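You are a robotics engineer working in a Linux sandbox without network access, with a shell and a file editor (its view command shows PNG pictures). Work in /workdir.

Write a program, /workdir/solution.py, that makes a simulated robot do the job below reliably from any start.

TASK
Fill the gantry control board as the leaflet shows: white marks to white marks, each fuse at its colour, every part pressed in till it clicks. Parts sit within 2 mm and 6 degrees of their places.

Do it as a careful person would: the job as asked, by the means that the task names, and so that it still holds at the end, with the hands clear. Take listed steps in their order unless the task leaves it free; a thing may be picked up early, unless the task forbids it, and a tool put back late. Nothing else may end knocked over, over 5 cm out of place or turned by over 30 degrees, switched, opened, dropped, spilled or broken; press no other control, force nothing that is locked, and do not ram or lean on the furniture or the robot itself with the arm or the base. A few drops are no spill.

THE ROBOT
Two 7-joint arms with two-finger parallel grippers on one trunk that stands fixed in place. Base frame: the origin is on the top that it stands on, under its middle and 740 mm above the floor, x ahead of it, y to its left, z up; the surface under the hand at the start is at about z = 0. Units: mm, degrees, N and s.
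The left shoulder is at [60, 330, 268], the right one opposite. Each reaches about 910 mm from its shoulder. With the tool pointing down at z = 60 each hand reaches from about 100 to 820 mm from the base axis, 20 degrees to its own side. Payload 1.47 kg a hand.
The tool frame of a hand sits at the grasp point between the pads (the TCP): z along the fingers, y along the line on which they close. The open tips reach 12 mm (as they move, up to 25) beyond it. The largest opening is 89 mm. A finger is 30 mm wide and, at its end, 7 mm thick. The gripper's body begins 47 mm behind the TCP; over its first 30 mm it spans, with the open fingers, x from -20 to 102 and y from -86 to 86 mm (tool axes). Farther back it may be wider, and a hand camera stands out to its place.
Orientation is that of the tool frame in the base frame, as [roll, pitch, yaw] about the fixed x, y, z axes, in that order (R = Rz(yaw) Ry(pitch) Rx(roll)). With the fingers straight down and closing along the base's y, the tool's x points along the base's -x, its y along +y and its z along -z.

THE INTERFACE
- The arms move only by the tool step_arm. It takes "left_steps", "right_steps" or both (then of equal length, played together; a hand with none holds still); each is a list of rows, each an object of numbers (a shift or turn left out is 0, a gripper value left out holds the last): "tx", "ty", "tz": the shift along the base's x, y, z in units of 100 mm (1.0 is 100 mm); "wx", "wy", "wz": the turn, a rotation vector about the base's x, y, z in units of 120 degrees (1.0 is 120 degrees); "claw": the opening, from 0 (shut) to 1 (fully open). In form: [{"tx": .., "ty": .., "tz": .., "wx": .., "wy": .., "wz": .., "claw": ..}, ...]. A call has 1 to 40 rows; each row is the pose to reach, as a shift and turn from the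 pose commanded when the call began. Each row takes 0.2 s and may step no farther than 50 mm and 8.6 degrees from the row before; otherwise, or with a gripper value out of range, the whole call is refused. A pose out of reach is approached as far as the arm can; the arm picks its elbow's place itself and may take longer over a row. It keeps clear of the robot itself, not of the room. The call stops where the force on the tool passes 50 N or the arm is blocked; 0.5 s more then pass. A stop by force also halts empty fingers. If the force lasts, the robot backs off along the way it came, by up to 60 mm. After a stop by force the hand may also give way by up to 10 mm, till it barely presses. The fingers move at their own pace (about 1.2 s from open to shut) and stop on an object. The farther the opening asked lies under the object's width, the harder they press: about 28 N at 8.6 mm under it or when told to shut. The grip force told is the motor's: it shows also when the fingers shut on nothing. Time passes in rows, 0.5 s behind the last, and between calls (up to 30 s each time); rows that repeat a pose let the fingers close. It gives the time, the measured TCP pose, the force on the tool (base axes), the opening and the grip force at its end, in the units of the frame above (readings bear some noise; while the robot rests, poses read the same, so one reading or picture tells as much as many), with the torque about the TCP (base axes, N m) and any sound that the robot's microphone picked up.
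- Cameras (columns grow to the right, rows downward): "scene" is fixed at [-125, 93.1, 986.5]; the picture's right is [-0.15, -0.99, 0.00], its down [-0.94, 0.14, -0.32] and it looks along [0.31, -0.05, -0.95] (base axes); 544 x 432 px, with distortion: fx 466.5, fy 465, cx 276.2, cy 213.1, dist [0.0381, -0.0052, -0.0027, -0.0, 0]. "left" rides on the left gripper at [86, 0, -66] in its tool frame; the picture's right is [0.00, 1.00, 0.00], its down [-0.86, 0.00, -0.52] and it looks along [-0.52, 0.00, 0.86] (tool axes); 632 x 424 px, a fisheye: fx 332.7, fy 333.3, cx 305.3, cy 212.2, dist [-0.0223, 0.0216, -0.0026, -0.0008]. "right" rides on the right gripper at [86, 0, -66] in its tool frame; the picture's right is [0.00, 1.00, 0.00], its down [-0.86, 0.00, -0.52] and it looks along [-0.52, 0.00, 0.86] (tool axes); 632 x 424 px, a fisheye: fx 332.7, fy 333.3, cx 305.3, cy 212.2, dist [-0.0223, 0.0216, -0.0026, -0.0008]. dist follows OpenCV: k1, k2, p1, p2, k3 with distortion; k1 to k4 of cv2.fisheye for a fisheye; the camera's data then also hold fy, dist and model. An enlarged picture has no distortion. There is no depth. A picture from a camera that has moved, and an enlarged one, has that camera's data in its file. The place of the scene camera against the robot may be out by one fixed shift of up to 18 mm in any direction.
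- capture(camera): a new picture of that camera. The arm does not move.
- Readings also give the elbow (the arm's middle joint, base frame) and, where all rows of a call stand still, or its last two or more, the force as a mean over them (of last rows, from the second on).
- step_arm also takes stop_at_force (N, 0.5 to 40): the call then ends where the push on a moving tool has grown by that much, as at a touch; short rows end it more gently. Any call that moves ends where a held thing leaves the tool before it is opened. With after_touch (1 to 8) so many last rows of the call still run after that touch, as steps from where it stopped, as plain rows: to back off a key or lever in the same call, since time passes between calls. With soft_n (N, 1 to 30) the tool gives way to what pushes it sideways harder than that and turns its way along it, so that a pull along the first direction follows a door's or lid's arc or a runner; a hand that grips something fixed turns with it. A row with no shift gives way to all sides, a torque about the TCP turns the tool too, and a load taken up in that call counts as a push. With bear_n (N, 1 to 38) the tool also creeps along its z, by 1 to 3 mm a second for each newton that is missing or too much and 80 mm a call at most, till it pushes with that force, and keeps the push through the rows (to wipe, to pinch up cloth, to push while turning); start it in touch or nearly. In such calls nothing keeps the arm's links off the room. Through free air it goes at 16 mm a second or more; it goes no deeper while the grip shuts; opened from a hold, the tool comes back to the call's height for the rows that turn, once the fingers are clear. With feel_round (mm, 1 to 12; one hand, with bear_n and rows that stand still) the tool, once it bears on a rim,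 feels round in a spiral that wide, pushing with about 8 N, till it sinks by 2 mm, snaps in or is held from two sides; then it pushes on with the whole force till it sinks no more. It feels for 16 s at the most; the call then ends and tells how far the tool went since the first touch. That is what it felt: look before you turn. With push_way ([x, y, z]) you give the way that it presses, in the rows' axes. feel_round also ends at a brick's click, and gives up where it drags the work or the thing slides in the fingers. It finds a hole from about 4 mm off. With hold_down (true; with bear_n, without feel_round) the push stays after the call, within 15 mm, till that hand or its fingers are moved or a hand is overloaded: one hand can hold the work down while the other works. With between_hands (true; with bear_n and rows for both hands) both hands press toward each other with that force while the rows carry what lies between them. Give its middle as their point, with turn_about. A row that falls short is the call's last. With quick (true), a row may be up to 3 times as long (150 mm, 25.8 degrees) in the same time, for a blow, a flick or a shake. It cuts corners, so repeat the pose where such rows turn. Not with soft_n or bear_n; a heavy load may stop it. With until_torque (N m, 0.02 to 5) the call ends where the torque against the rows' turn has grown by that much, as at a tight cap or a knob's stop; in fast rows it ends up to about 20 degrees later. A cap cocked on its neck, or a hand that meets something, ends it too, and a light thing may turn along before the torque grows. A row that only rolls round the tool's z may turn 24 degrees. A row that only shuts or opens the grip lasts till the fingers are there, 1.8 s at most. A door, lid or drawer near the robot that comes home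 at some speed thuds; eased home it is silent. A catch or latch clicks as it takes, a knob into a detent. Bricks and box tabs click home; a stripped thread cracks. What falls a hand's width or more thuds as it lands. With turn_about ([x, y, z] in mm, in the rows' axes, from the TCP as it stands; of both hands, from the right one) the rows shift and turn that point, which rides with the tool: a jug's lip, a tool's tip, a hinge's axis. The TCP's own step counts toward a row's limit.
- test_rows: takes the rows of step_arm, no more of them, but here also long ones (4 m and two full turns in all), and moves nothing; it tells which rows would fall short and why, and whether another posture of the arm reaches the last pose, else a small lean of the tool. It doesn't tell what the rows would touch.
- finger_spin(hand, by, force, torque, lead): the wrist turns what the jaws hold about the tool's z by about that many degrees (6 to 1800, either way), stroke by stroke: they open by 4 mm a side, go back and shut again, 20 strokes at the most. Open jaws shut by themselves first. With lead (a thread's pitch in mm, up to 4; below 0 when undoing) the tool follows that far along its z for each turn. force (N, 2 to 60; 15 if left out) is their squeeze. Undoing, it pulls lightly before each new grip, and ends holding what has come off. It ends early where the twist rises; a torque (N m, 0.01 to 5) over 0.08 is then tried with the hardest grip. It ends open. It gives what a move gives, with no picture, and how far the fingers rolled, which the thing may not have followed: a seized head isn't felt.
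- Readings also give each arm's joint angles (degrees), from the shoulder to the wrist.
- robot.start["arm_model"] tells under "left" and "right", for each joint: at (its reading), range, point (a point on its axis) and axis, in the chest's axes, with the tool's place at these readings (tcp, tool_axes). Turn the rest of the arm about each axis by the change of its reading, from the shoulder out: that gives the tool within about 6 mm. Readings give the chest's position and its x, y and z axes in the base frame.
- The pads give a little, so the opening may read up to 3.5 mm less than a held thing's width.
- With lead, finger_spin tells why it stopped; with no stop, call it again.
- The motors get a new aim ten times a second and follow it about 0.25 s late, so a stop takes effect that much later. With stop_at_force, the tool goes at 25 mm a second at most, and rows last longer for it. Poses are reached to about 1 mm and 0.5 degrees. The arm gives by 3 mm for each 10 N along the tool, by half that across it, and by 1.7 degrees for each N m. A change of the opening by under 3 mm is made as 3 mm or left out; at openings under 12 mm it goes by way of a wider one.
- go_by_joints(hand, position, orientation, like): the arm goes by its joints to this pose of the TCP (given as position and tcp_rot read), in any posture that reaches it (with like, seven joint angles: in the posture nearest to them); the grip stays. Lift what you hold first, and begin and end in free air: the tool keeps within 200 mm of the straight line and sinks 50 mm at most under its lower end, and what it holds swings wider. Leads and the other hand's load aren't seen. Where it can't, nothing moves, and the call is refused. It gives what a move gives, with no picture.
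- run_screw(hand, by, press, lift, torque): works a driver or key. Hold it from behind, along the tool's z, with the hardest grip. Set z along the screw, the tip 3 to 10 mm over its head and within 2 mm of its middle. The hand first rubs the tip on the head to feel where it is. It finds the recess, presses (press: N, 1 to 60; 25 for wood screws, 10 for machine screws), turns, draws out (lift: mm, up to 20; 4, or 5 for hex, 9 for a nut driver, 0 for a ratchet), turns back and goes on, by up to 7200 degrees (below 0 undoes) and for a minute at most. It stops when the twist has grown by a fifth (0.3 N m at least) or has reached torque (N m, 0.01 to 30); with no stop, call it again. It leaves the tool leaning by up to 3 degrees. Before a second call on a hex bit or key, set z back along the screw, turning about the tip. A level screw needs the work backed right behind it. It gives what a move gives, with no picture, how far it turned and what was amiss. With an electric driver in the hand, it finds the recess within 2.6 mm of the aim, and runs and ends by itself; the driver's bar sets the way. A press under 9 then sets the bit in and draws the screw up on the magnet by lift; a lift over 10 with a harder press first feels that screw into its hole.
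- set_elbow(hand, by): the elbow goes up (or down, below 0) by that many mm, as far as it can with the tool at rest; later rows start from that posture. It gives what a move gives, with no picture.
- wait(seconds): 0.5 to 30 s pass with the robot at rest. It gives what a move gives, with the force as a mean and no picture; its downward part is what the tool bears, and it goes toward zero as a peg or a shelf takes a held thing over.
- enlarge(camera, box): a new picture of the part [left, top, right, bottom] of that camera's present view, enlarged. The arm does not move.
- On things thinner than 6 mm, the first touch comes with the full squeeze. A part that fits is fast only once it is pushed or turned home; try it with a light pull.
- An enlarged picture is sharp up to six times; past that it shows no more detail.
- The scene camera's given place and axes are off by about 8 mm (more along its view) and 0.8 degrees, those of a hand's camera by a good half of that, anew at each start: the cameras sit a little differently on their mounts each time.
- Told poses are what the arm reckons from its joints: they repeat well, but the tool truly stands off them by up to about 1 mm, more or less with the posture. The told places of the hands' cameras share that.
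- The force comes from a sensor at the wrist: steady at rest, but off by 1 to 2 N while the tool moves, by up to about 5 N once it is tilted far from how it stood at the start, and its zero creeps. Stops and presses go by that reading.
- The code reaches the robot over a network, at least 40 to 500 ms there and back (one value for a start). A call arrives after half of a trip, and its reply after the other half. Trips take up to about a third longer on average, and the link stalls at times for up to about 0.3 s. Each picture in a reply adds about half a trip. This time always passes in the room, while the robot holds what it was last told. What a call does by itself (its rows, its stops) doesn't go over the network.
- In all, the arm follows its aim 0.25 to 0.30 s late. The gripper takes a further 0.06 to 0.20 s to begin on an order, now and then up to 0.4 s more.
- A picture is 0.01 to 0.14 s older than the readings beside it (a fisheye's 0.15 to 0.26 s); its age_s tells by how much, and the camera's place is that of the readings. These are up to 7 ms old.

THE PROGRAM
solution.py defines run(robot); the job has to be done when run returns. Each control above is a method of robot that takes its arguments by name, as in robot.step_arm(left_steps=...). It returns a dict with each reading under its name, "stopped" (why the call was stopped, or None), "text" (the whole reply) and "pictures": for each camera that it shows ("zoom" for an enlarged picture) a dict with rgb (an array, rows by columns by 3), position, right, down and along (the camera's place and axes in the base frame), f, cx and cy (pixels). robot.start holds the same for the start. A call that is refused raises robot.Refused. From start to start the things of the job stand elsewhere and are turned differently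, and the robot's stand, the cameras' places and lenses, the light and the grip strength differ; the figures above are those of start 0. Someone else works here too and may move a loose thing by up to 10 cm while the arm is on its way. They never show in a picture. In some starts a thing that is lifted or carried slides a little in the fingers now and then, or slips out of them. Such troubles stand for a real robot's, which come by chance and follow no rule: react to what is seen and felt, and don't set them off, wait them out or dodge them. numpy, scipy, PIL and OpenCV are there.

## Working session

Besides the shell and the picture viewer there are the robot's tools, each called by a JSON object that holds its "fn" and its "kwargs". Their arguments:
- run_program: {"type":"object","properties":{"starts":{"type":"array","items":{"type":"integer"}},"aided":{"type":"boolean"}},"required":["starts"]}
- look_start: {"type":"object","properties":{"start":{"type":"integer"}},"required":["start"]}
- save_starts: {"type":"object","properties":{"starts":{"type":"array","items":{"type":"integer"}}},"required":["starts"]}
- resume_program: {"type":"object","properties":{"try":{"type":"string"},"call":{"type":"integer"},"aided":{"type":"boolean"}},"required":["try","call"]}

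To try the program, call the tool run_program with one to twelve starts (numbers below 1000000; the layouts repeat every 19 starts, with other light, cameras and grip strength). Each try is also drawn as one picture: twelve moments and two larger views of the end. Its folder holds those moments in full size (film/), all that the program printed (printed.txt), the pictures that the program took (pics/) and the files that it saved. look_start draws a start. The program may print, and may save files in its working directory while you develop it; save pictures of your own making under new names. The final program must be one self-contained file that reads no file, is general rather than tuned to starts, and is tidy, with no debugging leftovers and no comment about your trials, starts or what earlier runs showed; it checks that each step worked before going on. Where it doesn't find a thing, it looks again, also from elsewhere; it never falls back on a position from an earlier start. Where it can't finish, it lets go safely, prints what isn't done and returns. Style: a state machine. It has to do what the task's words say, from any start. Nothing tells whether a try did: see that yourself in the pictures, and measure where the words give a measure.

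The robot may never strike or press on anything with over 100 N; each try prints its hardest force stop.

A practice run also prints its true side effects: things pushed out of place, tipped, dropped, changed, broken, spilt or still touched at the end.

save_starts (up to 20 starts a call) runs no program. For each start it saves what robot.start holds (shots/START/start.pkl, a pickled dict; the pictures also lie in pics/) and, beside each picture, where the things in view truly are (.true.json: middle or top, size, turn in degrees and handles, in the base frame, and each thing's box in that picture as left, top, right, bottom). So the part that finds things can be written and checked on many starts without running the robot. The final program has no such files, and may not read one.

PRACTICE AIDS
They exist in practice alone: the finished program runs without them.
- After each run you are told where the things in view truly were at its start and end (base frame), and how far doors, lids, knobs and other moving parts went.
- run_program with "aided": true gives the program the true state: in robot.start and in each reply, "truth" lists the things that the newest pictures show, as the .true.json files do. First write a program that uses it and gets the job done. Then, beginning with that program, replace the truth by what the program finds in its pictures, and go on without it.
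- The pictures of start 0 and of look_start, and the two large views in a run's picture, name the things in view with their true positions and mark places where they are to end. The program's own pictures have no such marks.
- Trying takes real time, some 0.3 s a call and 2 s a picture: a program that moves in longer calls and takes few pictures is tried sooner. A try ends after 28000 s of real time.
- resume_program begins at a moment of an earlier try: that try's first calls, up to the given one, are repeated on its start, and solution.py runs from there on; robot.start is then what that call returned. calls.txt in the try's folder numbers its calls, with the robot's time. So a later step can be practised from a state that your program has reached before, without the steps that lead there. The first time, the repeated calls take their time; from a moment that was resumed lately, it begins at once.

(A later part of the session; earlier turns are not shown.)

```bash
cd /workdir; cat runs/054_start102/printed.txt; grep -n "" runs/054_start102/trace.txt | sed -n '1,5p'; wc runs/054_start102/trace.txt; awk '/S123 /,/S228 /' runs/054_start102/trace.txt | cut -c1-240 | head -260
```

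```text
PROCESSOR: the left hand was stopped in row 7 (left hand): the held thing left the tool; the commanded pose is now the measured one.
MOTOR Y: the left hand was stopped in row 7 (left hand): the held thing left the tool; the commanded pose is now the measured one.
10 A: the right hand was stopped (right hand): the held thing left the tool; the commanded pose is now the measured one.
10 A: the left hand was stopped (left hand): the held thing left the tool; the commanded pose is now the measured one.
10 A: the fingers have no room round the red fuse.
All parts are seated.
time 1854.2 real 1621 seated 13
1:[S0 c0 t=0 real=0] begin None
2:[S1 c2 t=2 real=1] survey None
3:    stock#21 relay [361, 256, 17] t0 0.74; relay [221, 237, 17] t0 0.71; capaci [217, -111, 9] t90 0.62; driver [470, 6, 11] t0 0.62; termin [292, -162, 12] t0 0.56; yellow [307, -258, 3] t90 0.55; driver [276, 220, 11] t1 0.54; driver [206, 307, 11] t1 0.54; termin [475, -43, 12] t0 0.54; red fu [511, -202, 3] t90 0.50; blue f [449, -230, 3] t90 0.50; termin [236, -298, 12] t0 0.48; proces [338, 362, 9] t0 0.40 || doubtful capaci [296, 383, 9] t90 0.33; capaci [363, 383, 9] t90 0.28; blue f [353, 356, 9] t90 0.26; capaci [449, 383, 9] t90 0.25
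4:[S2 c74 t=103 real=335] choose None
5:[S3 c74 t=103 real=335] locate PROCESSOR
  639  9968 57396 runs/054_start102/trace.txt
[S123 c564 t=948 real=1001] locate 10 A
      #566 step_arm right {} pos [495.8, -204.5, 115.2] F [0.0, 0.2, -0.1] w 88.4 g 0.1 | None | []
    inspect [ 510.13 -201.39    2.64] (array([ 510.46, -201.61,    2.84]), array([ 0.  ,  1.  , -0.01]), 0.69)
[S124 c576 t=963 real=1013] approach 10 A
    plan [ 510.46 -201.61    2.77] ('right', 6.7, 'hold0 w19 +13 z[ 0.   -1.    0.01] x[0.   0.01 1.  ] tip[  0.    -2.27 -10.99] A18')
      #577 step_arm right {} pos [519.7, -238.3, 110.0] F [-0.2, 0.2, -0.1] w 31.7 g 0.2 | None | []
[S125 c579 t=975 real=1020] aim 10 A
    followed#113 red fuse worth 0.75 sup 0.90 moved [0.05 0.18 0.03] turned [-0.1   0.05 -0.  ]
[S126 c581 t=976 real=1021] pick 10 A
      #584 step_arm right {'stop_at_force': 4.0} pos [517.8, -189.6, 24.8] F [-0.5, 0.0, 2.7] w 31.7 g 0.2 | None | []
      #585 step_arm right {} pos [517.6, -188.8, 25.2] F [-1.7, 1.1, 4.0] w 19.3 g 22.7 | None | []
[S127 c587 t=984 real=1026] route 10 A
    held#114 red fuse worth 0.66 sup 0.88 moved [-0.13  0.06 -0.11] turned [-0.08  0.76  0.48]
    meeting hold0 w19 +13 z[ 0.   -1.   -0.01] x[ 0.01 -0.01  1.  ] tip[ -0.06  -2.65 -11.35] A16 -> hold1 w5.4 +11 z[ 0.  0. -1.] x[-1.  0.  0.] tip[0.   0.   7.15] A101 [('right', array([ 290.09, -166.07,   90.65]), array([-0.  ,  0.7 , -
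[S128 c589 t=986 real=1028] pass_over 10 A
      #590 go_by_joints right {} pos [336.0, -189.7, 199.2] F [0.2, 0.5, 0.0] w 0.0 g 18.5 | stopped (right hand): the held thing left the tool; the commanded pose is now the measured one | thud
  TROUBLE the right hand was stopped (right hand): the held thing left the tool; the commanded pose is now the measured one
[S129 c590 t=991 real=1031] recover 10 A
      #591 step_arm right {} pos [336.1, -189.7, 199.3] F [0.1, 0.4, -0.1] w 0.0 g 18.5 | None | []
      #592 step_arm right {} pos [336.1, -189.8, 199.3] F [0.1, 0.5, -0.1] w 38.9 g 0.1 | None | []
[S130 c594 t=996 real=1033] search 10 A
      #596 step_arm right {} pos [353.7, -200.8, 464.2] F [-0.1, 0.4, -0.2] w 88.7 g 0.0 | None | []
    stock#115 relay [221, 237, 17] t0 0.71; relay [360, 256, 17] t0 0.69; red fu [416, -103, 3] t90 0.55 || doubtful 
[S131 c598 t=1001 real=1038] locate 10 A
    inspect [ 415.83 -103.23    2.65] (array([ 415.91, -103.77,    2.67]), array([-0.,  1., -0.]), 0.67)
[S132 c608 t=1015 real=1050] approach 10 A
    plan [ 415.91 -103.77    2.71] None
[S133 c608 t=1015 real=1051] make_room 10 A
[S134 c608 t=1015 real=1051] nudge 10 A
    nudging [] [ 415.91 -103.77    2.71] ('right', array([ 393.41, -103.77,   25.87]), array([0., 1., 0.]), array([ 0.,  0., -1.]), array([37.2,  0. ,  0. ]), 0.0)
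      #609 step_arm right {} pos [395.1, -177.0, 86.7] F [-0.3, 0.3, -0.2] w 0.0 g 18.7 | None | []
      #613 step_arm right {'stop_at_force': 4.0} pos [393.7, -103.9, 28.3] F [0.1, 0.6, 0.6] w 0.0 g 17.8 | stopped in row 13 (right hand): the force on the tool changed by as much as was asked; the commanded pose now lies on the row's line
      #615 step_arm right {'stop_at_force': 6.0} pos [410.9, -104.1, 29.5] F [0.1, 0.4, 0.9] w 0.0 g 18.1 | stopped in row 19 (right hand): the force on the tool changed by as much as was asked; the commanded pose now lies on the row's line
      #619 step_arm right {} pos [446.4, -107.4, 115.5] F [-0.2, 0.3, 0.1] w 88.4 g 0.0 | None | []
    inspect [ 432.2  -104.4     2.71] (array([ 418.69, -103.67,    2.81]), array([ 0.,  1., -0.]), 0.66)
[S135 c627 t=1050 real=1074] approach 10 A
    plan [ 418.69 -103.67    2.72] None
[S136 c627 t=1050 real=1075] make_room 10 A
[S137 c627 t=1050 real=1075] nudge 10 A
    nudging [0.0] [ 418.69 -103.67    2.72] ('right', array([442.73, -89.8 ,  25.87]), array([0.87, 0.5 , 0.  ]), array([ 0.,  0., -1.]), array([-6.24, -3.6 ,  0.  ]), 0.0)
      #628 step_arm right {} pos [458.9, -153.7, 101.7] F [-0.1, 0.3, 0.0] w 0.0 g 16.3 | None | []
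      #632 step_arm right {'stop_at_force': 4.0} pos [442.5, -89.6, 27.7] F [0.2, 0.3, 0.9] w 0.0 g 16.8 | stopped in row 14 (right hand): the force on the tool changed by as much as was asked; the commanded pose now lies on the row's line,
      #634 step_arm right {'stop_at_force': 6.0} pos [435.9, -92.9, 28.4] F [0.2, 0.4, 0.2] w 0.0 g 16.5 | None | []
      #638 step_arm right {} pos [414.1, -106.0, 116.5] F [0.1, 0.6, 0.1] w 88.7 g 0.0 | None | []
    inspect [ 413.37 -106.17    2.72] (array([ 418.76, -103.44,    3.32]), array([-0.,  1., -0.]), 0.66)
[S138 c646 t=1084 real=1098] approach 10 A
    plan [ 418.76 -103.44    2.72] None
[S139 c646 t=1084 real=1098] make_room 10 A
[S140 c646 t=1084 real=1098] nudge 10 A
    nudging [0.0, -149.99999999999997] [ 418.76 -103.44    2.72] ('right', array([ 438.32, -108.68,   25.87]), array([-0.26, -0.97,  0.  ]), array([ 0.,  0., -1.]), array([-6.95,  1.86,  0.  ]), 0.0)
      #647 step_arm right {} pos [412.7, -136.5, 112.5] F [0.2, 0.5, 0.3] w 0.0 g 17.7 | None | []
      #650 step_arm right {'stop_at_force': 4.0} pos [438.3, -108.5, 25.3] F [0.1, 0.5, 0.4] w 0.0 g 17.8 | None | []
      #651 step_arm right {'stop_at_force': 6.0} pos [431.5, -106.6, 25.9] F [0.2, 0.4, 0.4] w 0.0 g 17.8 | None | []
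      #656 step_arm right {} pos [422.1, -82.7, 114.6] F [0.1, 0.7, 0.4] w 88.4 g 0.1 | None | []
    inspect [ 413.44 -101.86    2.72] (array([ 414.52, -104.61,    2.51]), array([ 0.,  1., -0.]), 0.65)
[S141 c666 t=1115 real=1117] approach 10 A
    plan [ 414.52 -104.61    2.73] ('left', 19.6, 'hold0 w19 +6 z[ 0.   -0.67  0.74] x[0.   0.74 0.67] tip[ 0.    9.86 13.48] A13')
      #667 step_arm left {} pos [365.5, 441.8, 317.9] F [-0.1, 0.0, 0.0] w 25.2 g 0.1 | None | []
[S142 c670 t=1127 real=1122] aim 10 A
    followed#128 red fuse worth 0.64 sup 0.88 moved [ 0.47 -0.62 -0.01] turned [ 0.04 -0.21  0.  ]
[S143 c672 t=1128 real=1124] pick 10 A
      #675 step_arm left {'stop_at_force': 4.0} pos [418.9, -99.9, 28.2] F [0.0, 0.1, 0.8] w 25.2 g 0.1 | None | []
      #676 step_arm left {} pos [418.9, -99.8, 28.3] F [-0.1, 0.7, 0.7] w 18.7 g 22.7 | None | []
[S144 c678 t=1136 real=1128] route 10 A
    held#129 red fuse worth 0.58 sup 0.88 moved [-0.11 -0.01 -0.17] turned [-0.01 -0.19  0.01]
[S145 c680 t=1137 real=1129] lay_down 10 A
      #683 step_arm left {'stop_at_force': 4.0} pos [190.0, 83.1, 31.8] F [-0.1, -0.2, 0.7] w 18.7 g 23.1 | stopped in row 12 (left hand): the force on the tool changed by as much as was asked; the commanded pose now lies on the row's line,
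      #684 step_arm left {} pos [190.0, 83.1, 31.7] F [-0.1, -0.2, 0.0] w 29.2 g 0.1 | None | []
[S146 c686 t=1149 real=1136] locate 10 A
      #688 step_arm left {} pos [195.5, 92.4, 123.7] F [0.1, 0.0, -0.1] w 88.7 g 0.0 | None | []
    inspect [190.04  97.77   9.9 ] (array([190.23, 103.31,   2.86]), array([-0.,  1.,  0.]), 0.7)
[S147 c696 t=1162 real=1148] approach 10 A
    plan [190.23 103.31   2.7 ] ('right', 6.7, 'hold0 w19 +13 z[ 0. -1. -0.] x[ 0.  0. -1.] tip[  0.    -2.15 -11.  ] A18')
      #697 step_arm right {} pos [366.3, -441.6, 318.4] F [0.0, 0.3, 0.1] w 32.4 g 0.0 | None | []
[S148 c700 t=1176 real=1156] aim 10 A
    followed#133 red fuse worth 0.72 sup 0.88 moved [-0.37  0.06 -0.05] turned [ 0.06 -0.23  0.01]
[S149 c702 t=1178 real=1157] pick 10 A
      #705 step_arm right {'stop_at_force': 4.0} pos [190.3, 117.4, 24.7] F [0.2, -0.5, 2.8] w 32.4 g 0.3 | None | []
      #706 step_arm right {} pos [190.8, 117.7, 25.1] F [0.5, -0.3, 3.7] w 19.3 g 22.8 | None | []
[S150 c708 t=1186 real=1161] route 10 A
    held#134 red fuse worth 0.43 sup 0.68 moved [-0.64  0.1  -0.63] turned [-0.07  0.28  0.11]
    meeting hold0 w19 +13 z[-0. -1.  0.] x[-0. -0. -1.] tip[ -0.13  -3.33 -12.02] A16 -> hold1 w5.4 +11 z[ 0.  0. -1.] x[-1.  0.  0.] tip[0.   0.   6.21] A122 [('right', array([ 290.1 , -165.59,   90.16]), array([ 0.  ,  0.71, -0.7 ])), ('l
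[S151 c710 t=1187 real=1163] pass_over 10 A
      #713 step_arm left {} pos [365.8, 441.4, 317.9] F [0.2, -0.2, -0.1] w 16.4 g 0.2 | None | []
    followed#135 red fuse worth 0.59 sup 0.98 moved [ 0.63 -0.59 -0.16] turned [-0.2   0.64  1.25]
      #720 step_arm left {'stop_at_force': 4.0} pos [291.0, -120.9, 105.5] F [-0.6, 0.0, 0.1] w 16.4 g 0.0 | None | []
      #721 step_arm left {} pos [291.0, -120.5, 105.0] F [-0.8, 0.3, -0.3] w 5.2 g 21.6 | None | []
      #722 step_arm right {} pos [289.7, -166.1, 90.3] F [-0.2, 0.1, -0.1] w 28.1 g 0.0 | None | []
[S152 c723 t=1209 real=1177] route 10 A
    held#136 red fuse worth 0.19 sup 0.73 moved [ 0.12 -0.02  0.11] turned [-0.01  0.01 -0.01]
[S153 c725 t=1210 real=1179] insert 10 A
      #727 go_by_joints left {} pos [307.2, 44.5, 107.5] F [0.1, -0.3, 0.0] w 0.0 g 16.9 | stopped (left hand): the held thing left the tool; the commanded pose is now the measured one | []
  TROUBLE the left hand was stopped (left hand): the held thing left the tool; the commanded pose is now the measured one
[S154 c727 t=1216 real=1183] recover 10 A
      #728 step_arm left {} pos [307.0, 44.0, 107.6] F [0.1, -0.2, 0.0] w 0.0 g 17.6 | None | []
      #729 step_arm left {} pos [307.0, 44.0, 107.6] F [0.2, -0.2, 0.0] w 24.8 g 0.0 | None | []
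[S155 c731 t=1221 real=1185] search 10 A
      #733 step_arm left {} pos [327.2, 65.3, 355.6] F [0.1, -0.1, -0.1] w 88.4 g 0.1 | None | []
    stock#137 relay [221, 237, 17] t0 0.71; relay [360, 256, 17] t0 0.69; red fu [389, 52, 16] t99 0.36 || doubtful red fu [345, -126, 20] t27 0.16; red fu [279, 22, 21] t90 0.14
[S156 c735 t=1226 real=1189] locate 10 A
    inspect [389.33  51.62  16.36] (array([389.41,  52.42,  14.82]), array([ 0.,  1., -0.]), 0.61)
[S157 c744 t=1239 real=1200] approach 10 A
    plan [389.41  52.42  14.71] None
[S158 c744 t=1239 real=1201] make_room 10 A
[S159 c744 t=1239 real=1201] nudge 10 A
    nudging [0.0, -149.99999999999997, 165.0] [389.41  52.42  14.71] None
  TROUBLE the fingers have no room round the red fuse
[S160 c744 t=1239 real=1201] recover 10 A
[S161 c744 t=1239 real=1201] locate 10 A
    inspect [389.41  52.42  14.71] (array([389.44,  52.53,  15.5 ]), array([0., 1., 0.]), 0.64)
[S162 c753 t=1252 real=1212] approach 10 A
    plan [389.44  52.53  14.71] None
[S163 c753 t=1252 real=1213] make_room 10 A
[S164 c753 t=1252 real=1213] nudge 10 A
    nudging [] [389.44  52.53  14.71] ('left', array([395.83,   5.11,  41.45]), array([ 0.87, -0.5 , -0.  ]), array([-0.15, -0.27, -0.95]), array([-8.83,  5.1 ,  0.  ]), 89.0)
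      #754 step_arm left {} pos [416.1, 101.6, 113.9] F [-0.6, -0.6, 0.0] w 88.4 g 0.1 | None | []
      #758 step_arm left {'stop_at_force': 4.0} pos [396.0, 5.1, 41.2] F [-0.5, -0.1, 0.0] w 88.4 g 0.0 | None | []
      #759 step_arm left {'stop_at_force': 6.0} pos [387.7, 10.1, 41.8] F [-0.1, 0.2, 0.2] w 88.4 g 0.0 | None | []
    inspect [382.51  56.93  14.71] (array([384.38,  53.61,  15.34]), array([0., 1., 0.]), 0.65)
[S165 c770 t=1281 real=1231] approach 10 A
    plan [384.38  53.61  14.71] None
[S166 c770 t=1281 real=1231] make_room 10 A
[S167 c770 t=1281 real=1231] nudge 10 A
    nudging [] [384.38  53.61  14.71] ('left', array([356.63,  99.49,  41.45]), array([1., 0., 0.]), array([ 0.  ,  0.31, -0.95]), array([52.2,  0. ,  0. ]), 89.0)
      #771 step_arm left {} pos [351.1, 50.5, 123.4] F [-0.2, 0.2, 0.4] w 88.4 g 0.2 | None | []
      #775 step_arm left {'stop_at_force': 4.0} pos [356.1, 99.5, 41.4] F [0.3, -0.7, 0.0] w 88.4 g 0.1 | None | []
      #776 step_arm left {'stop_at_force': 6.0} pos [383.0, 100.0, 41.2] F [-0.1, -0.5, 0.1] w 88.4 g 0.0 | None | []
      #777 step_arm left {'stop_at_force': 6.0} pos [408.7, 99.9, 41.7] F [-1.4, 1.1, 0.4] w 88.0 g 0.1 | None | []
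    inspect [434.85  54.12  14.71] (array([432.31,  41.08,   7.49]), array([0.01, 0.63, 0.78]), 0.58)
[S168 c788 t=1322 real=1254] approach 10 A
    plan [432.31  41.08   8.05] ('right', 9.7, 'hold0 w19 +6 z[ 0.   -0.45 -0.89] x[ 0.    0.89 -0.45] tip[ 0.   10.23  0.14] A32')
      #789 step_arm right {} pos [366.4, -441.6, 318.3] F [-0.3, 0.5, 0.2] w 25.2 g 0.0 | None | []
[S169 c792 t=1333 real=1260] aim 10 A
    followed#150 red fuse worth 0.61 sup 0.91 moved [-0.18  0.97 -0.01] turned [-0.1   0.17  0.09]
[S170 c794 t=1334 real=1261] pick 10 A
      #797 step_arm right {'stop_at_force': 4.0} pos [436.7, 42.4, 36.4] F [-0.2, 0.4, 0.2] w 25.2 g 0.0 | None | []
      #798 step_arm right {} pos [436.7, 42.5, 36.5] F [-0.1, 0.4, 0.2] w 19.3 g 22.8 | None | []
[S171 c800 t=1342 real=1265] route 10 A
    held#151 red fuse worth 0.66 sup 0.91 moved [ 0.02 -0.2   0.01] turned [ 0.13  0.06 -0.12]
[S172 c802 t=1344 real=1266] insert 10 A
    held#152 red fuse worth 0.54 sup 0.86 moved [ 0.64 -0.05  0.65] turned [-0.02 -0.02  0.02]
    goal [294.98  47.04  44.16] from here [ -7.08   0.13 -13.95   0.17  -0.16   0.2 ] hold0 w19 +6 z[-0.   -0.45 -0.89] x[-0.    0.89 -0.45] tip[0.05 9.76 0.84] A35
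    held#153 red fuse worth 0.58 sup 0.86 moved [-0.01 -0.06  0.01] turned [-0.   -0.03  0.  ]
    goal [294.96  46.98  44.07] from here [ -4.81   0.26 -10.04   0.2   -0.15   0.18] hold0 w19 +6 z[-0.   -0.45 -0.89] x[-0.    0.89 -0.45] tip[0.06 9.78 0.86] A35
      #811 step_arm right {'bear_n': 28, 'push_way': [-0.0, -0.0, -1.0], 'feel_round': 3} pos [295.4, 46.3, 42.2] F [-0.6, 0.3, 3.0] w 19.3 g 23.6 | stopped in row 3 (right hand): it sank and bears again, or is held from two sides; the comm
    held#154 red fuse worth 0.53 sup 0.82 moved [-3.75 -0.14 -2.67] turned [ 0.06 -1.54 -0.05]
    goal [294.87  49.17  40.62] from here [-3.27  0.54 -0.21  0.74 -8.96  0.97] hold0 w19 +6 z[ 0.   -0.43 -0.9 ] x[ 0.    0.9  -0.43] tip[ 0.16 12.09 -2.89] A21
[S173 c813 t=1365 real=1283] release 10 A
      #814 step_arm right {} pos [295.4, 46.3, 41.5] F [-0.9, 0.7, 1.6] w 25.9 g 0.0 | None | []
[S174 c816 t=1368 real=1284] verify 10 A
    height#155 None
    height#156 None
    height#157 None
[S175 c825 t=1380 real=1292] search 10 A
    stock#158 relay [221, 237, 17] t0 0.71; relay [360, 256, 17] t0 0.69 || doubtful 
[S176 c828 t=1383 real=1295] locate 10 A
[S177 c828 t=1383 real=1295] survey 10 A
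      #849 step_arm right {} pos [148.8, 20.3, 324.8] F [-0.3, 0.4, 0.2] w 88.7 g 0.1 | None | []
    stock#170 relay [360, 255, 17] t0 0.79; relay [221, 236, 17] t0 0.76; red fu [349, -121, 25] t27 0.27 || doubtful red fu [418, -124, 21] t52 0.22; red fu [279, 23, 18] t91 0.21; red fu [436, -142, 18] t44 0.21; red fu [437, -241, 23] t1
[S178 c866 t=1435 real=1332] locate 10 A
    inspect [ 349.17 -121.46   25.21] None
    stock#174 relay [360, 255, 17] t0 0.79; relay [221, 236, 17] t0 0.76; red fu [295, 6, 17] t122 0.28 || doubtful red fu [280, 21, 16] t69 0.14; red fu [434, -242, 22] t36 0.12; red fu [420, -132, 21] t8 0.11; red fu [347, -255, 21] t17 0
[S179 c878 t=1457 real=1348] locate 10 A
    inspect [294.68   6.15  16.65] (array([295.11,  10.94,  15.17]), array([ 0.,  1., -0.]), 0.55)
[S180 c887 t=1470 real=1358] approach 10 A
    plan [295.11  10.94  14.75] None
[S181 c887 t=1470 real=1358] make_room 10 A
[S182 c887 t=1470 real=1358] nudge 10 A
    nudging [] [295.11  10.94  14.75] ('left', array([321.36,  56.82,  41.45]), array([-1.,  0.,  0.]), array([ 0.  ,  0.31, -0.95]), array([-40.2,   0. ,   0. ]), 89.0)
      #888 step_arm left {} pos [366.3, 441.3, 317.6] F [0.2, -0.9, -0.1] w 88.4 g 0.0 | None | []
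      #893 step_arm left {'stop_at_force': 4.0} pos [321.8, 57.0, 41.6] F [0.1, -0.4, 0.3] w 88.4 g 0.1 | None | []
      #894 step_arm left {'stop_at_force': 6.0} pos [310.4, 56.8, 42.3] F [2.3, -0.8, -0.2] w 88.4 g 0.2 | stopped in row 16 (left hand): the force on the tool changed by as much as was asked; the commanded pose now lies on the row's line, 
    inspect [285.25  10.42  14.75] (array([286.55,  10.68,  14.92]), array([-0.,  1., -0.]), 0.59)
[S183 c906 t=1509 real=1379] approach 10 A
    plan [286.55  10.68  14.75] None
[S184 c906 t=1509 real=1379] make_room 10 A
[S185 c906 t=1509 real=1379] nudge 10 A
[S186 c906 t=1509 real=1379] give_up 10 A
[S187 c906 t=1509 real=1379] choose 10 A
[S188 c906 t=1509 real=1379] locate RELAY A
[S189 c906 t=1509 real=1379] approach RELAY A
    plan [360.23 255.41  17.55] ('left', 0.1, 'hold1 w27 +13 z[ 0.01  0.   -1.  ] x[-1.    0.   -0.01] tip[ 0.01  0.   10.08] A394')
      #907 step_arm left {} pos [366.0, 441.0, 318.0] F [-0.3, 0.1, -0.1] w 39.6 g 0.0 | None | []
[S190 c909 t=1519 real=1383] aim RELAY A
    followed#181 relay worth 0.79 sup 0.96 moved [ 0.02  0.47 -0.04] turned [-0.02 -0.12  0.04]
[S191 c911 t=1520 real=1384] pick RELAY A
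      #914 step_arm left {'stop_at_force': 4.0} pos [360.5, 256.1, 44.9] F [-0.4, -0.4, -0.3] w 39.6 g 0.0 | None | []
      #915 step_arm left {} pos [360.6, 256.0, 45.1] F [-0.2, -0.3, -0.1] w 26.8 g 23.0 | None | []
[S192 c917 t=1528 real=1388] route RELAY A
    held#182 relay worth 0.74 sup 0.94 moved [0.17 0.03 0.07] turned [-0.06  0.24  0.06]
[S193 c919 t=1530 real=1390] insert RELAY A
    held#183 relay worth 0.57 sup 0.91 moved [ 0.04 -0.04  0.02] turned [-0.02 -0.02  0.04]
    goal [296.79 127.79  59.03] from here [  0.04  -0.23 -20.18   0.09   0.02   0.11] hold1 w27 +13 z[ 0.01 -0.   -1.  ] x[-1.   -0.   -0.01] tip[-0.12  0.04 10.14] A394
    held#184 relay worth 0.61 sup 0.90 moved [-0.02 -0.    0.03] turned [-0.06 -0.04  0.02]
    goal [296.69 127.58  59.  ] from here [ -0.08  -0.31 -14.1    0.08  -0.02   0.12] hold1 w27 +13 z[ 0.01 -0.   -1.  ] x[-1.   -0.   -0.01] tip[-0.14  0.   10.16] A394
      #928 step_arm left {'bear_n': 28, 'push_way': [-0.0, -0.0, -1.0], 'feel_round': 3} pos [297.4, 128.6, 59.3] F [0.4, -0.4, 0.6] w 27.2 g 23.1 | stopped in row 3 (left hand): it sank and bears again, or is held from two sides; the comma
[S194 c928 t=1550 real=1403] release RELAY A
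      #929 step_arm left {} pos [297.4, 128.6, 59.2] F [0.2, 0.1, 0.0] w 34.0 g 0.0 | None | []
[S195 c931 t=1554 real=1405] verify RELAY A
    height#185 0.7352865716851333
[S196 c933 t=1555 real=1406] choose RELAY A
[S197 c933 t=1555 real=1406] locate RELAY B
[S198 c933 t=1555 real=1406] approach RELAY B
    plan [221.06 236.04  17.53] ('right', 0.6, 'hold1 w27 +13 z[-0.  0. -1.] x[ 1.  0. -0.] tip[-0.    0.   10.02] A394')
      #934 step_arm right {} pos [366.1, -441.3, 317.7] F [0.1, 0.6, 0.5] w 39.6 g 0.0 | None | []
[S199 c938 t=1567 real=1411] aim RELAY B
    followed#186 relay worth 0.78 sup 0.92 moved [-0.09  0.92  0.01] turned [-0.13 -0.26  0.02]
[S200 c940 t=1568 real=1412] pick RELAY B
      #943 step_arm right {'stop_at_force': 4.0} pos [220.8, 237.1, 44.9] F [0.0, 0.6, 0.9] w 39.6 g 0.0 | None | []
      #944 step_arm right {} pos [220.8, 236.9, 45.2] F [0.4, 0.6, 0.8] w 26.8 g 23.3 | None | []
[S201 c946 t=1576 real=1415] route RELAY B
    held#187 relay worth 0.61 sup 0.91 moved [ 0.05 -0.06 -0.05] turned [ 0.07  0.2  -0.04]
[S202 c948 t=1577 real=1417] insert RELAY B
    held#188 relay worth 0.70 sup 0.93 moved [ 0.03 -0.05 -0.05] turned [ 0.06  0.08 -0.03]
    goal [296.92  76.1   59.44] from here [  0.07   0.23 -20.16  -0.11  -0.09   0.21] hold1 w27 +13 z[-0.01 -0.   -1.  ] x[ 1.   -0.   -0.01] tip[-0.08 -0.05 10.03] A394
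    held#189 relay worth 0.72 sup 0.94 moved [ 0.04 -0.06 -0.02] turned [ 0.05  0.06 -0.03]
    goal [296.81  76.05  59.26] from here [  0.2    0.06 -14.24  -0.13  -0.03   0.21] hold1 w27 +13 z[-0.01 -0.   -1.  ] x[ 1.   -0.   -0.01] tip[-0.11 -0.06 10.01] A394
      #957 step_arm right {'bear_n': 28, 'push_way': [-0.0, -0.0, -1.0], 'feel_round': 3} pos [296.9, 76.4, 59.3] F [-0.4, -0.1, 1.1] w 26.8 g 22.4 | stopped in row 3 (right hand): it sank and bears again, or is held from two sides; the com
[S203 c957 t=1590 real=1427] release RELAY B
      #958 step_arm right {} pos [296.9, 76.4, 59.2] F [-0.1, 0.4, 0.4] w 34.0 g 0.1 | None | []
[S204 c960 t=1594 real=1428] verify RELAY B
    height#190 0.22531733753223193
[S205 c962 t=1595 real=1430] choose RELAY B
[S206 c962 t=1595 real=1430] review None
    height#191 0.870839314248534
    height#192 0.9694105369363637
    height#193 0.8156905896572066
    height#194 0.9299585628185216
    height#195 0.47640155850203225
    height#196 0.6916447928672786
    height#197 0.6767764629045443
    height#198 0.7651819493886194
    height#199 None
    height#200 0.6732872205997515
    height#201 0.0769521303740226
    height#202 0.7365766481827976
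    height#203 0.20921491899396827
[S207 c989 t=1628 real=1462] choose None
[S208 c989 t=1628 real=1462] locate 10 A
      #992 step_arm right {} pos [272.6, -14.4, 124.8] F [-0.1, 0.5, 0.3] w 88.7 g 0.1 | None | []
    inspect [286.55  10.68  14.75] (array([286.  ,  10.73,  15.15]), array([ 0.,  1., -0.]), 0.57)
[S209 c1001 t=1646 real=1474] approach 10 A
    plan [286.    10.73  14.75] None
[S210 c1001 t=1646 real=1475] make_room 10 A
[S211 c1001 t=1646 real=1475] nudge 10 A
    nudging [] [286.    10.73  14.75] ('right', array([313.  , -35.15,  41.45]), array([-1.,  0.,  0.]), array([-0.  , -0.31, -0.95]), array([-31.2,   0. ,   0. ]), 89.0)
      #1002 step_arm right {} pos [212.7, -4.9, 99.9] F [-0.2, 0.5, 0.2] w 88.7 g 0.1 | None | []
      #1007 step_arm right {'stop_at_force': 4.0} pos [313.2, -35.2, 41.0] F [-0.2, 0.8, 0.9] w 88.7 g 0.0 | None | []
      #1008 step_arm right {'stop_at_force': 6.0} pos [297.8, -35.1, 41.3] F [0.1, 0.8, 0.6] w 88.7 g 0.0 | None | []
      #1009 step_arm right {'stop_at_force': 6.0} pos [281.3, -35.1, 41.2] F [0.0, 0.8, 0.7] w 88.7 g 0.1 | None | []
    inspect [255.8   10.88  14.75] (array([257.47,  11.66,   8.52]), array([ 0.71,  0.71, -0.  ]), 0.59)
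[S212 c1020 t=1685 real=1494] approach 10 A
    plan [257.47  11.66   8.63] ('left', 12.4, 'hold2 w19.85 +13 z[-0.71 -0.71  0.  ] x[ 0.71 -0.71  0.  ] tip[-9.04  7.93  3.  ] A27')
      #1021 step_arm left {} pos [365.9, 441.3, 318.2] F [0.0, -0.3, -0.1] w 34.0 g 0.0 | None | []
[S213 c1024 t=1698 real=1502] aim 10 A
    followed#210 red fuse worth 0.51 sup 0.71 moved [-0.32 -0.18  0.08] turned [-0.2  -0.13 -0.08]
[S214 c1026 t=1699 real=1503] pick 10 A
      #1029 step_arm left {'stop_at_force': 4.0} pos [245.1, 11.4, 33.3] F [-0.2, -0.5, 0.1] w 34.0 g 0.0 | None | []
      #1030 step_arm left {} pos [245.1, 11.3, 33.4] F [0.0, -0.4, 0.3] w 19.6 g 22.8 | None | []
[S215 c1032 t=1707 real=1507] route 10 A
```

```bash
cd /workdir; cat src/k_hands.py
```

```text
# ---------------------------------------------------------- handling parts

class Hands:
    """Takes, passes, lays down and seats one part at a time."""

    # For each try at a socket: how far toward the camera it begins, as the part's place is least sure
    # that way; the push; and how widely the part feels round for its hole.
    TRIES = ((0, 28, 3), (1.2, 28, 3), (-1.2, 34, 3), (0, 34, 5))

    def __init__(self, mover, scout, planner):
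        self.mover, self.scout, self.planner = mover, scout, planner
        self.rig, self.bench = mover.rig, mover.bench
        self.hand, self.kind, self.grasp = HANDS[0], None, None

    def note_hold(self, hand, kind=None, grasp=None):
        self.hand, self.kind, self.grasp = hand, kind, grasp
        for each in HANDS:
            self.mover.held[each] = Part(kind, inverse(grasp.tool)) if grasp and each == hand else None

    def held(self):
        """The held part as it now stands in the base frame."""
        return Part(self.kind, self.rig.tool(self.hand) @ inverse(self.grasp.tool))

    def grips(self, hand, hold):
        return max(hold.width - 4.0, 1.0) < self.rig.opening(hand) < hold.width + 1.5

    def check_hold(self):
        if not self.grips(self.hand, self.grasp.hold):
            raise Trouble(f'the {self.kind.name} has slipped in the {self.hand} hand')

    def short_of(self, move, way):
        """The hand, the pose and the joint angles of a move that is shifted some way."""
        pose = moved(move.pose, way)
        joints = self.rig.arms[move.hand].solve(pose, move.joints)
        if joints is None:
            raise Trouble(f'the {move.hand} arm has no posture for that pose')
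        return move.hand, pose, joints

    def adjust(self, hand, pose):
        """Make a short, exact move."""
        self.mover.swing(hand, pose, self.rig.joints(hand))

    def rise(self, hand, height):
        """Lift a hand: straight up if it can, else backward, else by the shoulder alone."""
        for up in (height, height / 2):
            for pose in (moved(self.rig.aim[hand], up * Z), self.rig.aim[hand] @ shift(z=-up)):
                if self.rig.reaches(hand, pose):
                    return self.rig.glide(hand, pose, 10.0)
        arm, now = self.rig.arms[hand], self.rig.joints(hand)
        joints = now - (0, height / 12, 0, 0, 0, 0, 0)
        return self.rig.swing(hand, arm.pose(joints) @ inverse(arm.pose(now)) @ self.rig.tool(hand), joints)

    def close_in(self, hand, pose, to_floor=False):
        """Slide the open fingers round a part. They ease off what they touch at
        the end of the way, unless that is the floor and they are to stand on it."""
        end = pose @ shift(z=2.0 * to_floor)
        if not self.rig.reaches(hand, pose):
            raise Trouble(f'the {hand} hand would meet the robot')
        if not self.rig.feel(hand, end):
            return self.rig.check_arrival(hand, end, None)
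        short = apply(inverse(self.rig.tool(hand)), pose[:3, 3])[2]
        if short >= 2.5:
            self.adjust(hand, self.rig.tool(hand) @ shift(z=short - STANDOFF))
            raise Trouble(f'the {hand} fingers met something {short:.0f} mm early')
        if not to_floor:
            self.adjust(hand, self.rig.tool(hand) @ shift(z=-0.7))

    def shut_on(self, hand, part, grasp):
        """Grip a part, and give the grasp as it came about."""
        self.rig.grip(hand, 0)
        if not self.grips(hand, grasp.hold):
            width = self.rig.opening(hand)
            self.rig.grip(hand, grasp.opening)
            raise Trouble(f'the {hand} fingers shut to {width:.0f} mm and not on the {part.kind.name}')
        astray = apply(inverse(part.pose @ grasp.tool), self.rig.tool(hand)[:3, 3])
        return replace(grasp, tool=grasp.tool @ shift(astray[0], 0, astray[2]))

    def hover(self, move):
        """Bring the open fingers over a loose part."""
        self.rig.grip(move.hand, move.grasp.opening)
        self.mover.go(*self.short_of(move, -STANDOFF * move.pose[:3, 2]))

    def sight_loose(self, hand, part):
        """The part as it shows under the hovering fingers, or None where it is gone."""
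        view = self.scout.look(hand, part.middle, part.kind.shape.span + 14)
        turns = [turn(Z, quarter + a) for quarter in (0, 90, 180, 270) for a in range(-12, 13, 4)]
        seen = followed(view, self.bench.grounded(part), resting(part), turns, 7)
        return seen if (seen.worth > 0.25 and seen.support > 0.52) or (seen.worth > 0.12 and seen.support > 0.7) else None

    def pick(self, part, move):
        hand, pose = move.hand, part.pose @ move.grasp.tool
        self.adjust(hand, pose @ shift(z=-STANDOFF))
        tips = box_gaps(posed(pose, move.grasp.boxes()), TABLE).min() - self.bench.floor(part.middle)
        self.close_in(hand, pose, -2 < tips < 1.5)
        self.note_hold(hand, part.kind, self.shut_on(hand, part, move.grasp))
        self.bench.loose.remove(part)
        self.rise(hand, 65)
        self.check_hold()

    def nudge(self, part, push, move):
        """Push a loose part some way with the fingertips."""
        hand = move.hand
        self.rig.grip(hand, push.opening)
        self.mover.go(*self.short_of(move, -40 * move.pose[:3, 2]))
        self.close_in(hand, move.pose)
        self.rig.creep(hand, push.way, 6.0)
        self.adjust(hand, moved(self.rig.tool(hand), -1.5 * unit(push.way)))
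        part.pose = moved(part.pose, (self.rig.tool(hand) - move.pose)[:3, 3] * (1, 1, 0))
        self.rig.glide(hand, self.rig.aim[hand] @ shift(z=-40), 10.0)

    def measure_held(self, view, play, least_support, doubting=False):
        """Measure how the part sits in the fingers, and if doubting, which way
        round it is. Tells whether it shows there as it should."""
        self.check_hold()
        self.grasp = self.grasp.squared(self.kind)
        tool = self.rig.tool(self.hand)
        seen = in_fingers(view, self.held(), tool, play)
        seen = righted(view, seen) if doubting else seen
        if seen.support > least_support:
            self.note_hold(self.hand, self.kind, self.grasp.shifted_to(self.kind, inverse(seen.pose) @ tool))
        return seen.support > least_support

    def sight_held(self):
        view = self.scout.look(self.hand, self.held().middle, self.kind.shape.span + 8)
        return self.measure_held(view, 0.6, 0.45, True)

    def pass_over(self, giving, taking):
        """Pass the held part to the other hand."""
        giver, taker, grasp = giving.hand, taking.hand, taking.grasp
        self.mover.go(giver, giving.pose, giving.joints)
        self.check_hold()
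        self.rig.grip(taker, grasp.opening)
        _, far, joints = self.short_of(taking, -(STANDOFF + 35) * taking.pose[:3, 2])
        self.mover.travel(taker, far, joints)
        try:
            taken = self.take_over(taking)
        except Trouble:
            self.rig.glide(taker, far, 10.0)
            raise
        self.rig.grip(giver, self.grasp.hold.width + 9)
        self.note_hold(taker, self.kind, taken)
        self.rig.glide(giver, self.rig.aim[giver] @ shift(z=-STANDOFF - 35), 10.0)
        self.check_hold()

    def take_over(self, taking):
        """Shut the free hand on the part that the other holds out to it."""
        taker, grasp, expected = taking.hand, taking.grasp, taking.pose @ inverse(taking.grasp.tool)
        self.adjust(taker, taking.pose @ shift(z=-STANDOFF))
        part = self.held()
        view = self.scout.look(taker, part.middle, part.kind.shape.span + 10)
        view.blockers.append((finger_shape(self.rig.opening(self.hand)), self.rig.tool(self.hand)))
        part = followed(view, part, loose_in_roll(part, spring(1.0, 2.0)), [np.eye(4)], 5)
        if part.support < 0.4 or norm(part.middle - apply(expected, self.kind.shape.middle)) > (5 if part.support > 0.8 else 3):
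            raise Trouble(f'the {self.kind.name} has slid in the {self.hand} hand')
        if part.kind.round:
            roll = heading(apply(inverse(placed(part.pose, (0, 0, 0))), expected[:3, 0]))
            grasp = replace(grasp, tool=turn(Z, roll) @ grasp.tool)
        self.adjust(taker, part.pose @ grasp.tool @ shift(z=-STANDOFF))
        self.close_in(taker, part.pose @ grasp.tool)
        return self.shut_on(taker, part, grasp)

    def lay_down(self, move):
        """Lay the held part on the table, and give it as it then lies."""
        hand = self.hand
        self.mover.go(*self.short_of(move, 35 * Z))
        self.rig.feel(hand, moved(move.pose, -3 * Z))
        if self.rig.tool(hand)[2, 3] > move.pose[2, 3] + 12:
            self.rise(hand, 30)
            raise Trouble(f'the {self.kind.name} did not come down on the table')
        self.bench.loose.append(self.held())
        self.let_go(10)
        return self.bench.loose[-1]

    def let_go(self, wider):
        """Open the fingers this much wider than the part, and lift them off it."""
        hand = self.hand
        self.rig.grip(hand, self.grasp.hold.width + wider)
        self.note_hold(hand)
        self.rise(hand, 35)

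    def lower_and_let_go(self):
        """Set the held part down on whatever is under it."""
        tool = self.rig.tool(self.hand)
        self.rig.feel(self.hand, moved(tool, -tool[2, 3] * Z))
        self.let_go(10)

    def sight_board(self, view, part):
        """The board's pose as a close view shows it behind a part, or None."""
        view.blockers.append((part.kind.shape, part.pose))
        fit = fit_edges([view], BOARD, self.bench.board, spring((1.5, 1.5, 0.4), (0.1, 0.1, 0.2)), (2, 1, 0.5))
        view.blockers.pop()
        return fit.pose if fit.support > 0.3 else None

    def sight_socket(self, socket, move, play=0.3, least_support=0.5):
        """The tool's pose that seats the held part, from one picture of it and the socket."""
        view = self.scout.look(self.hand, (self.held().middle + apply(self.bench.board, socket.seat[:3, 3])) / 2, 46)
        if not self.measure_held(view, play, least_support):
            raise Trouble(f'the {self.kind.name} does not show in the {self.hand} hand as it should')
        board = self.sight_board(view, self.held())
        if board is None:
            raise Trouble('the board does not show well')
        goal = min((board @ socket.seat @ turn(Z, a) @ self.grasp.tool for a in self.kind.turns),
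                   key=lambda goal: gap(goal, move.pose)[1])
        if (np.array(gap(goal, move.pose)) > (6, 10)).any():
            self.rise(self.hand, 20)
            raise Trouble(f'the {self.kind.name} has shifted in the {self.hand} hand')
        return goal

    def insert(self, socket, move):
        """Put the held part into a socket and press it. Tells whether it clicked."""
        hand, pins, play = self.hand, -self.kind.shape.low[2], 0.3
        self.mover.go(*self.short_of(move, (pins + 10) * Z))
        goal = self.sight_socket(socket, move)
        for toward, force, search in self.TRIES:
            self.adjust(hand, moved(goal, (pins + 4) * Z))
            goal, play = self.sight_socket(socket, move, play), 1.5
            self.adjust(hand, moved(goal, (pins + 2.5) * Z + toward * unit(goal[:3, 0] * (1, 1, 0))))
            if self.rig.bear(hand, force, 3, feel_round=search):
                return True
            if (self.rig.tool(hand) - goal)[2, 3] < pins / 2:
                goal = self.sight_socket(socket, replace(move, pose=goal), play, 0.2)
                if (self.rig.tool(hand) - goal)[2, 3] < pins / 2:
                    return False
            self.adjust(hand, moved(self.rig.tool(hand), 8 * Z))
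        self.rise(hand, 20)
        raise Trouble(f'the {self.kind.name} does not enter {socket.name}')

    def height_seen(self, socket):
        """How far the part in a socket stands above its seat, as the hand's
        camera sees it; None where it does not show, or not the right way round."""
        part = self.bench.seated[socket]
        view = self.scout.look(self.hand, part.middle, 46, socket)
        board = self.sight_board(view, part)
        if board is None:
            return None
        seat, stiffness = board @ socket.seat, spring((0.15, 0.15, 2), (1.5, 1.5, 0.5))
        fits = [fit_edges([view], part.kind.shape, seat @ shift(z=z), stiffness, (1.6, 0.9, 0.5))
                for z in np.arange(0, 1 - part.kind.shape.low[2], 2.0)]
        seen = best_of(judged([view], part.kind, fit) for fit in fits)
        if seen.worth < 0.25 or righted(view, seen) is not seen:
            return None
        return apply(inverse(seat), seen.middle)[2] - part.kind.shape.middle[2]

    def heights(self, socket):
        """The same from where the hand stands and then from two other sides, wherever the part shows."""
        middle = self.bench.seated[socket].middle
        for bearings in ((), (180, 135, 225), (90, 270, 0)):
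            if bearings:
                self.hand = self.scout.nearer_hand(middle)
                in_sight = works(self.mover.face, self.hand, middle, 215, (30, 40), bearings)
            else:
                ahead = apply(inverse(self.rig.camera(self.hand)), middle)
                in_sight = norm(ahead) < 260 and lean(ahead) < 28
            height = self.height_seen(socket) if in_sight else None
            if height is not None:
                yield height

    def press_home(self, move):
        """Press a part down with the shut fingertips, harder by steps; the move is theirs
        with the part seated. Tells whether it clicked."""
        hand = move.hand
        self.rig.grip(hand, 0)
        self.mover.go(*self.short_of(move, 25 * Z))
        self.rig.feel(hand, move.pose)
        clicked = any(self.rig.bear(hand, force, 8, soft_n=4) for force in (12, 21, 30))
        self.rig.step(hand, self.rig.rows(hand, moved(self.rig.aim[hand], 45 * Z), 10.0))
        self.rig.grip(hand, 40)
        self.hand = hand
        return clicked
```

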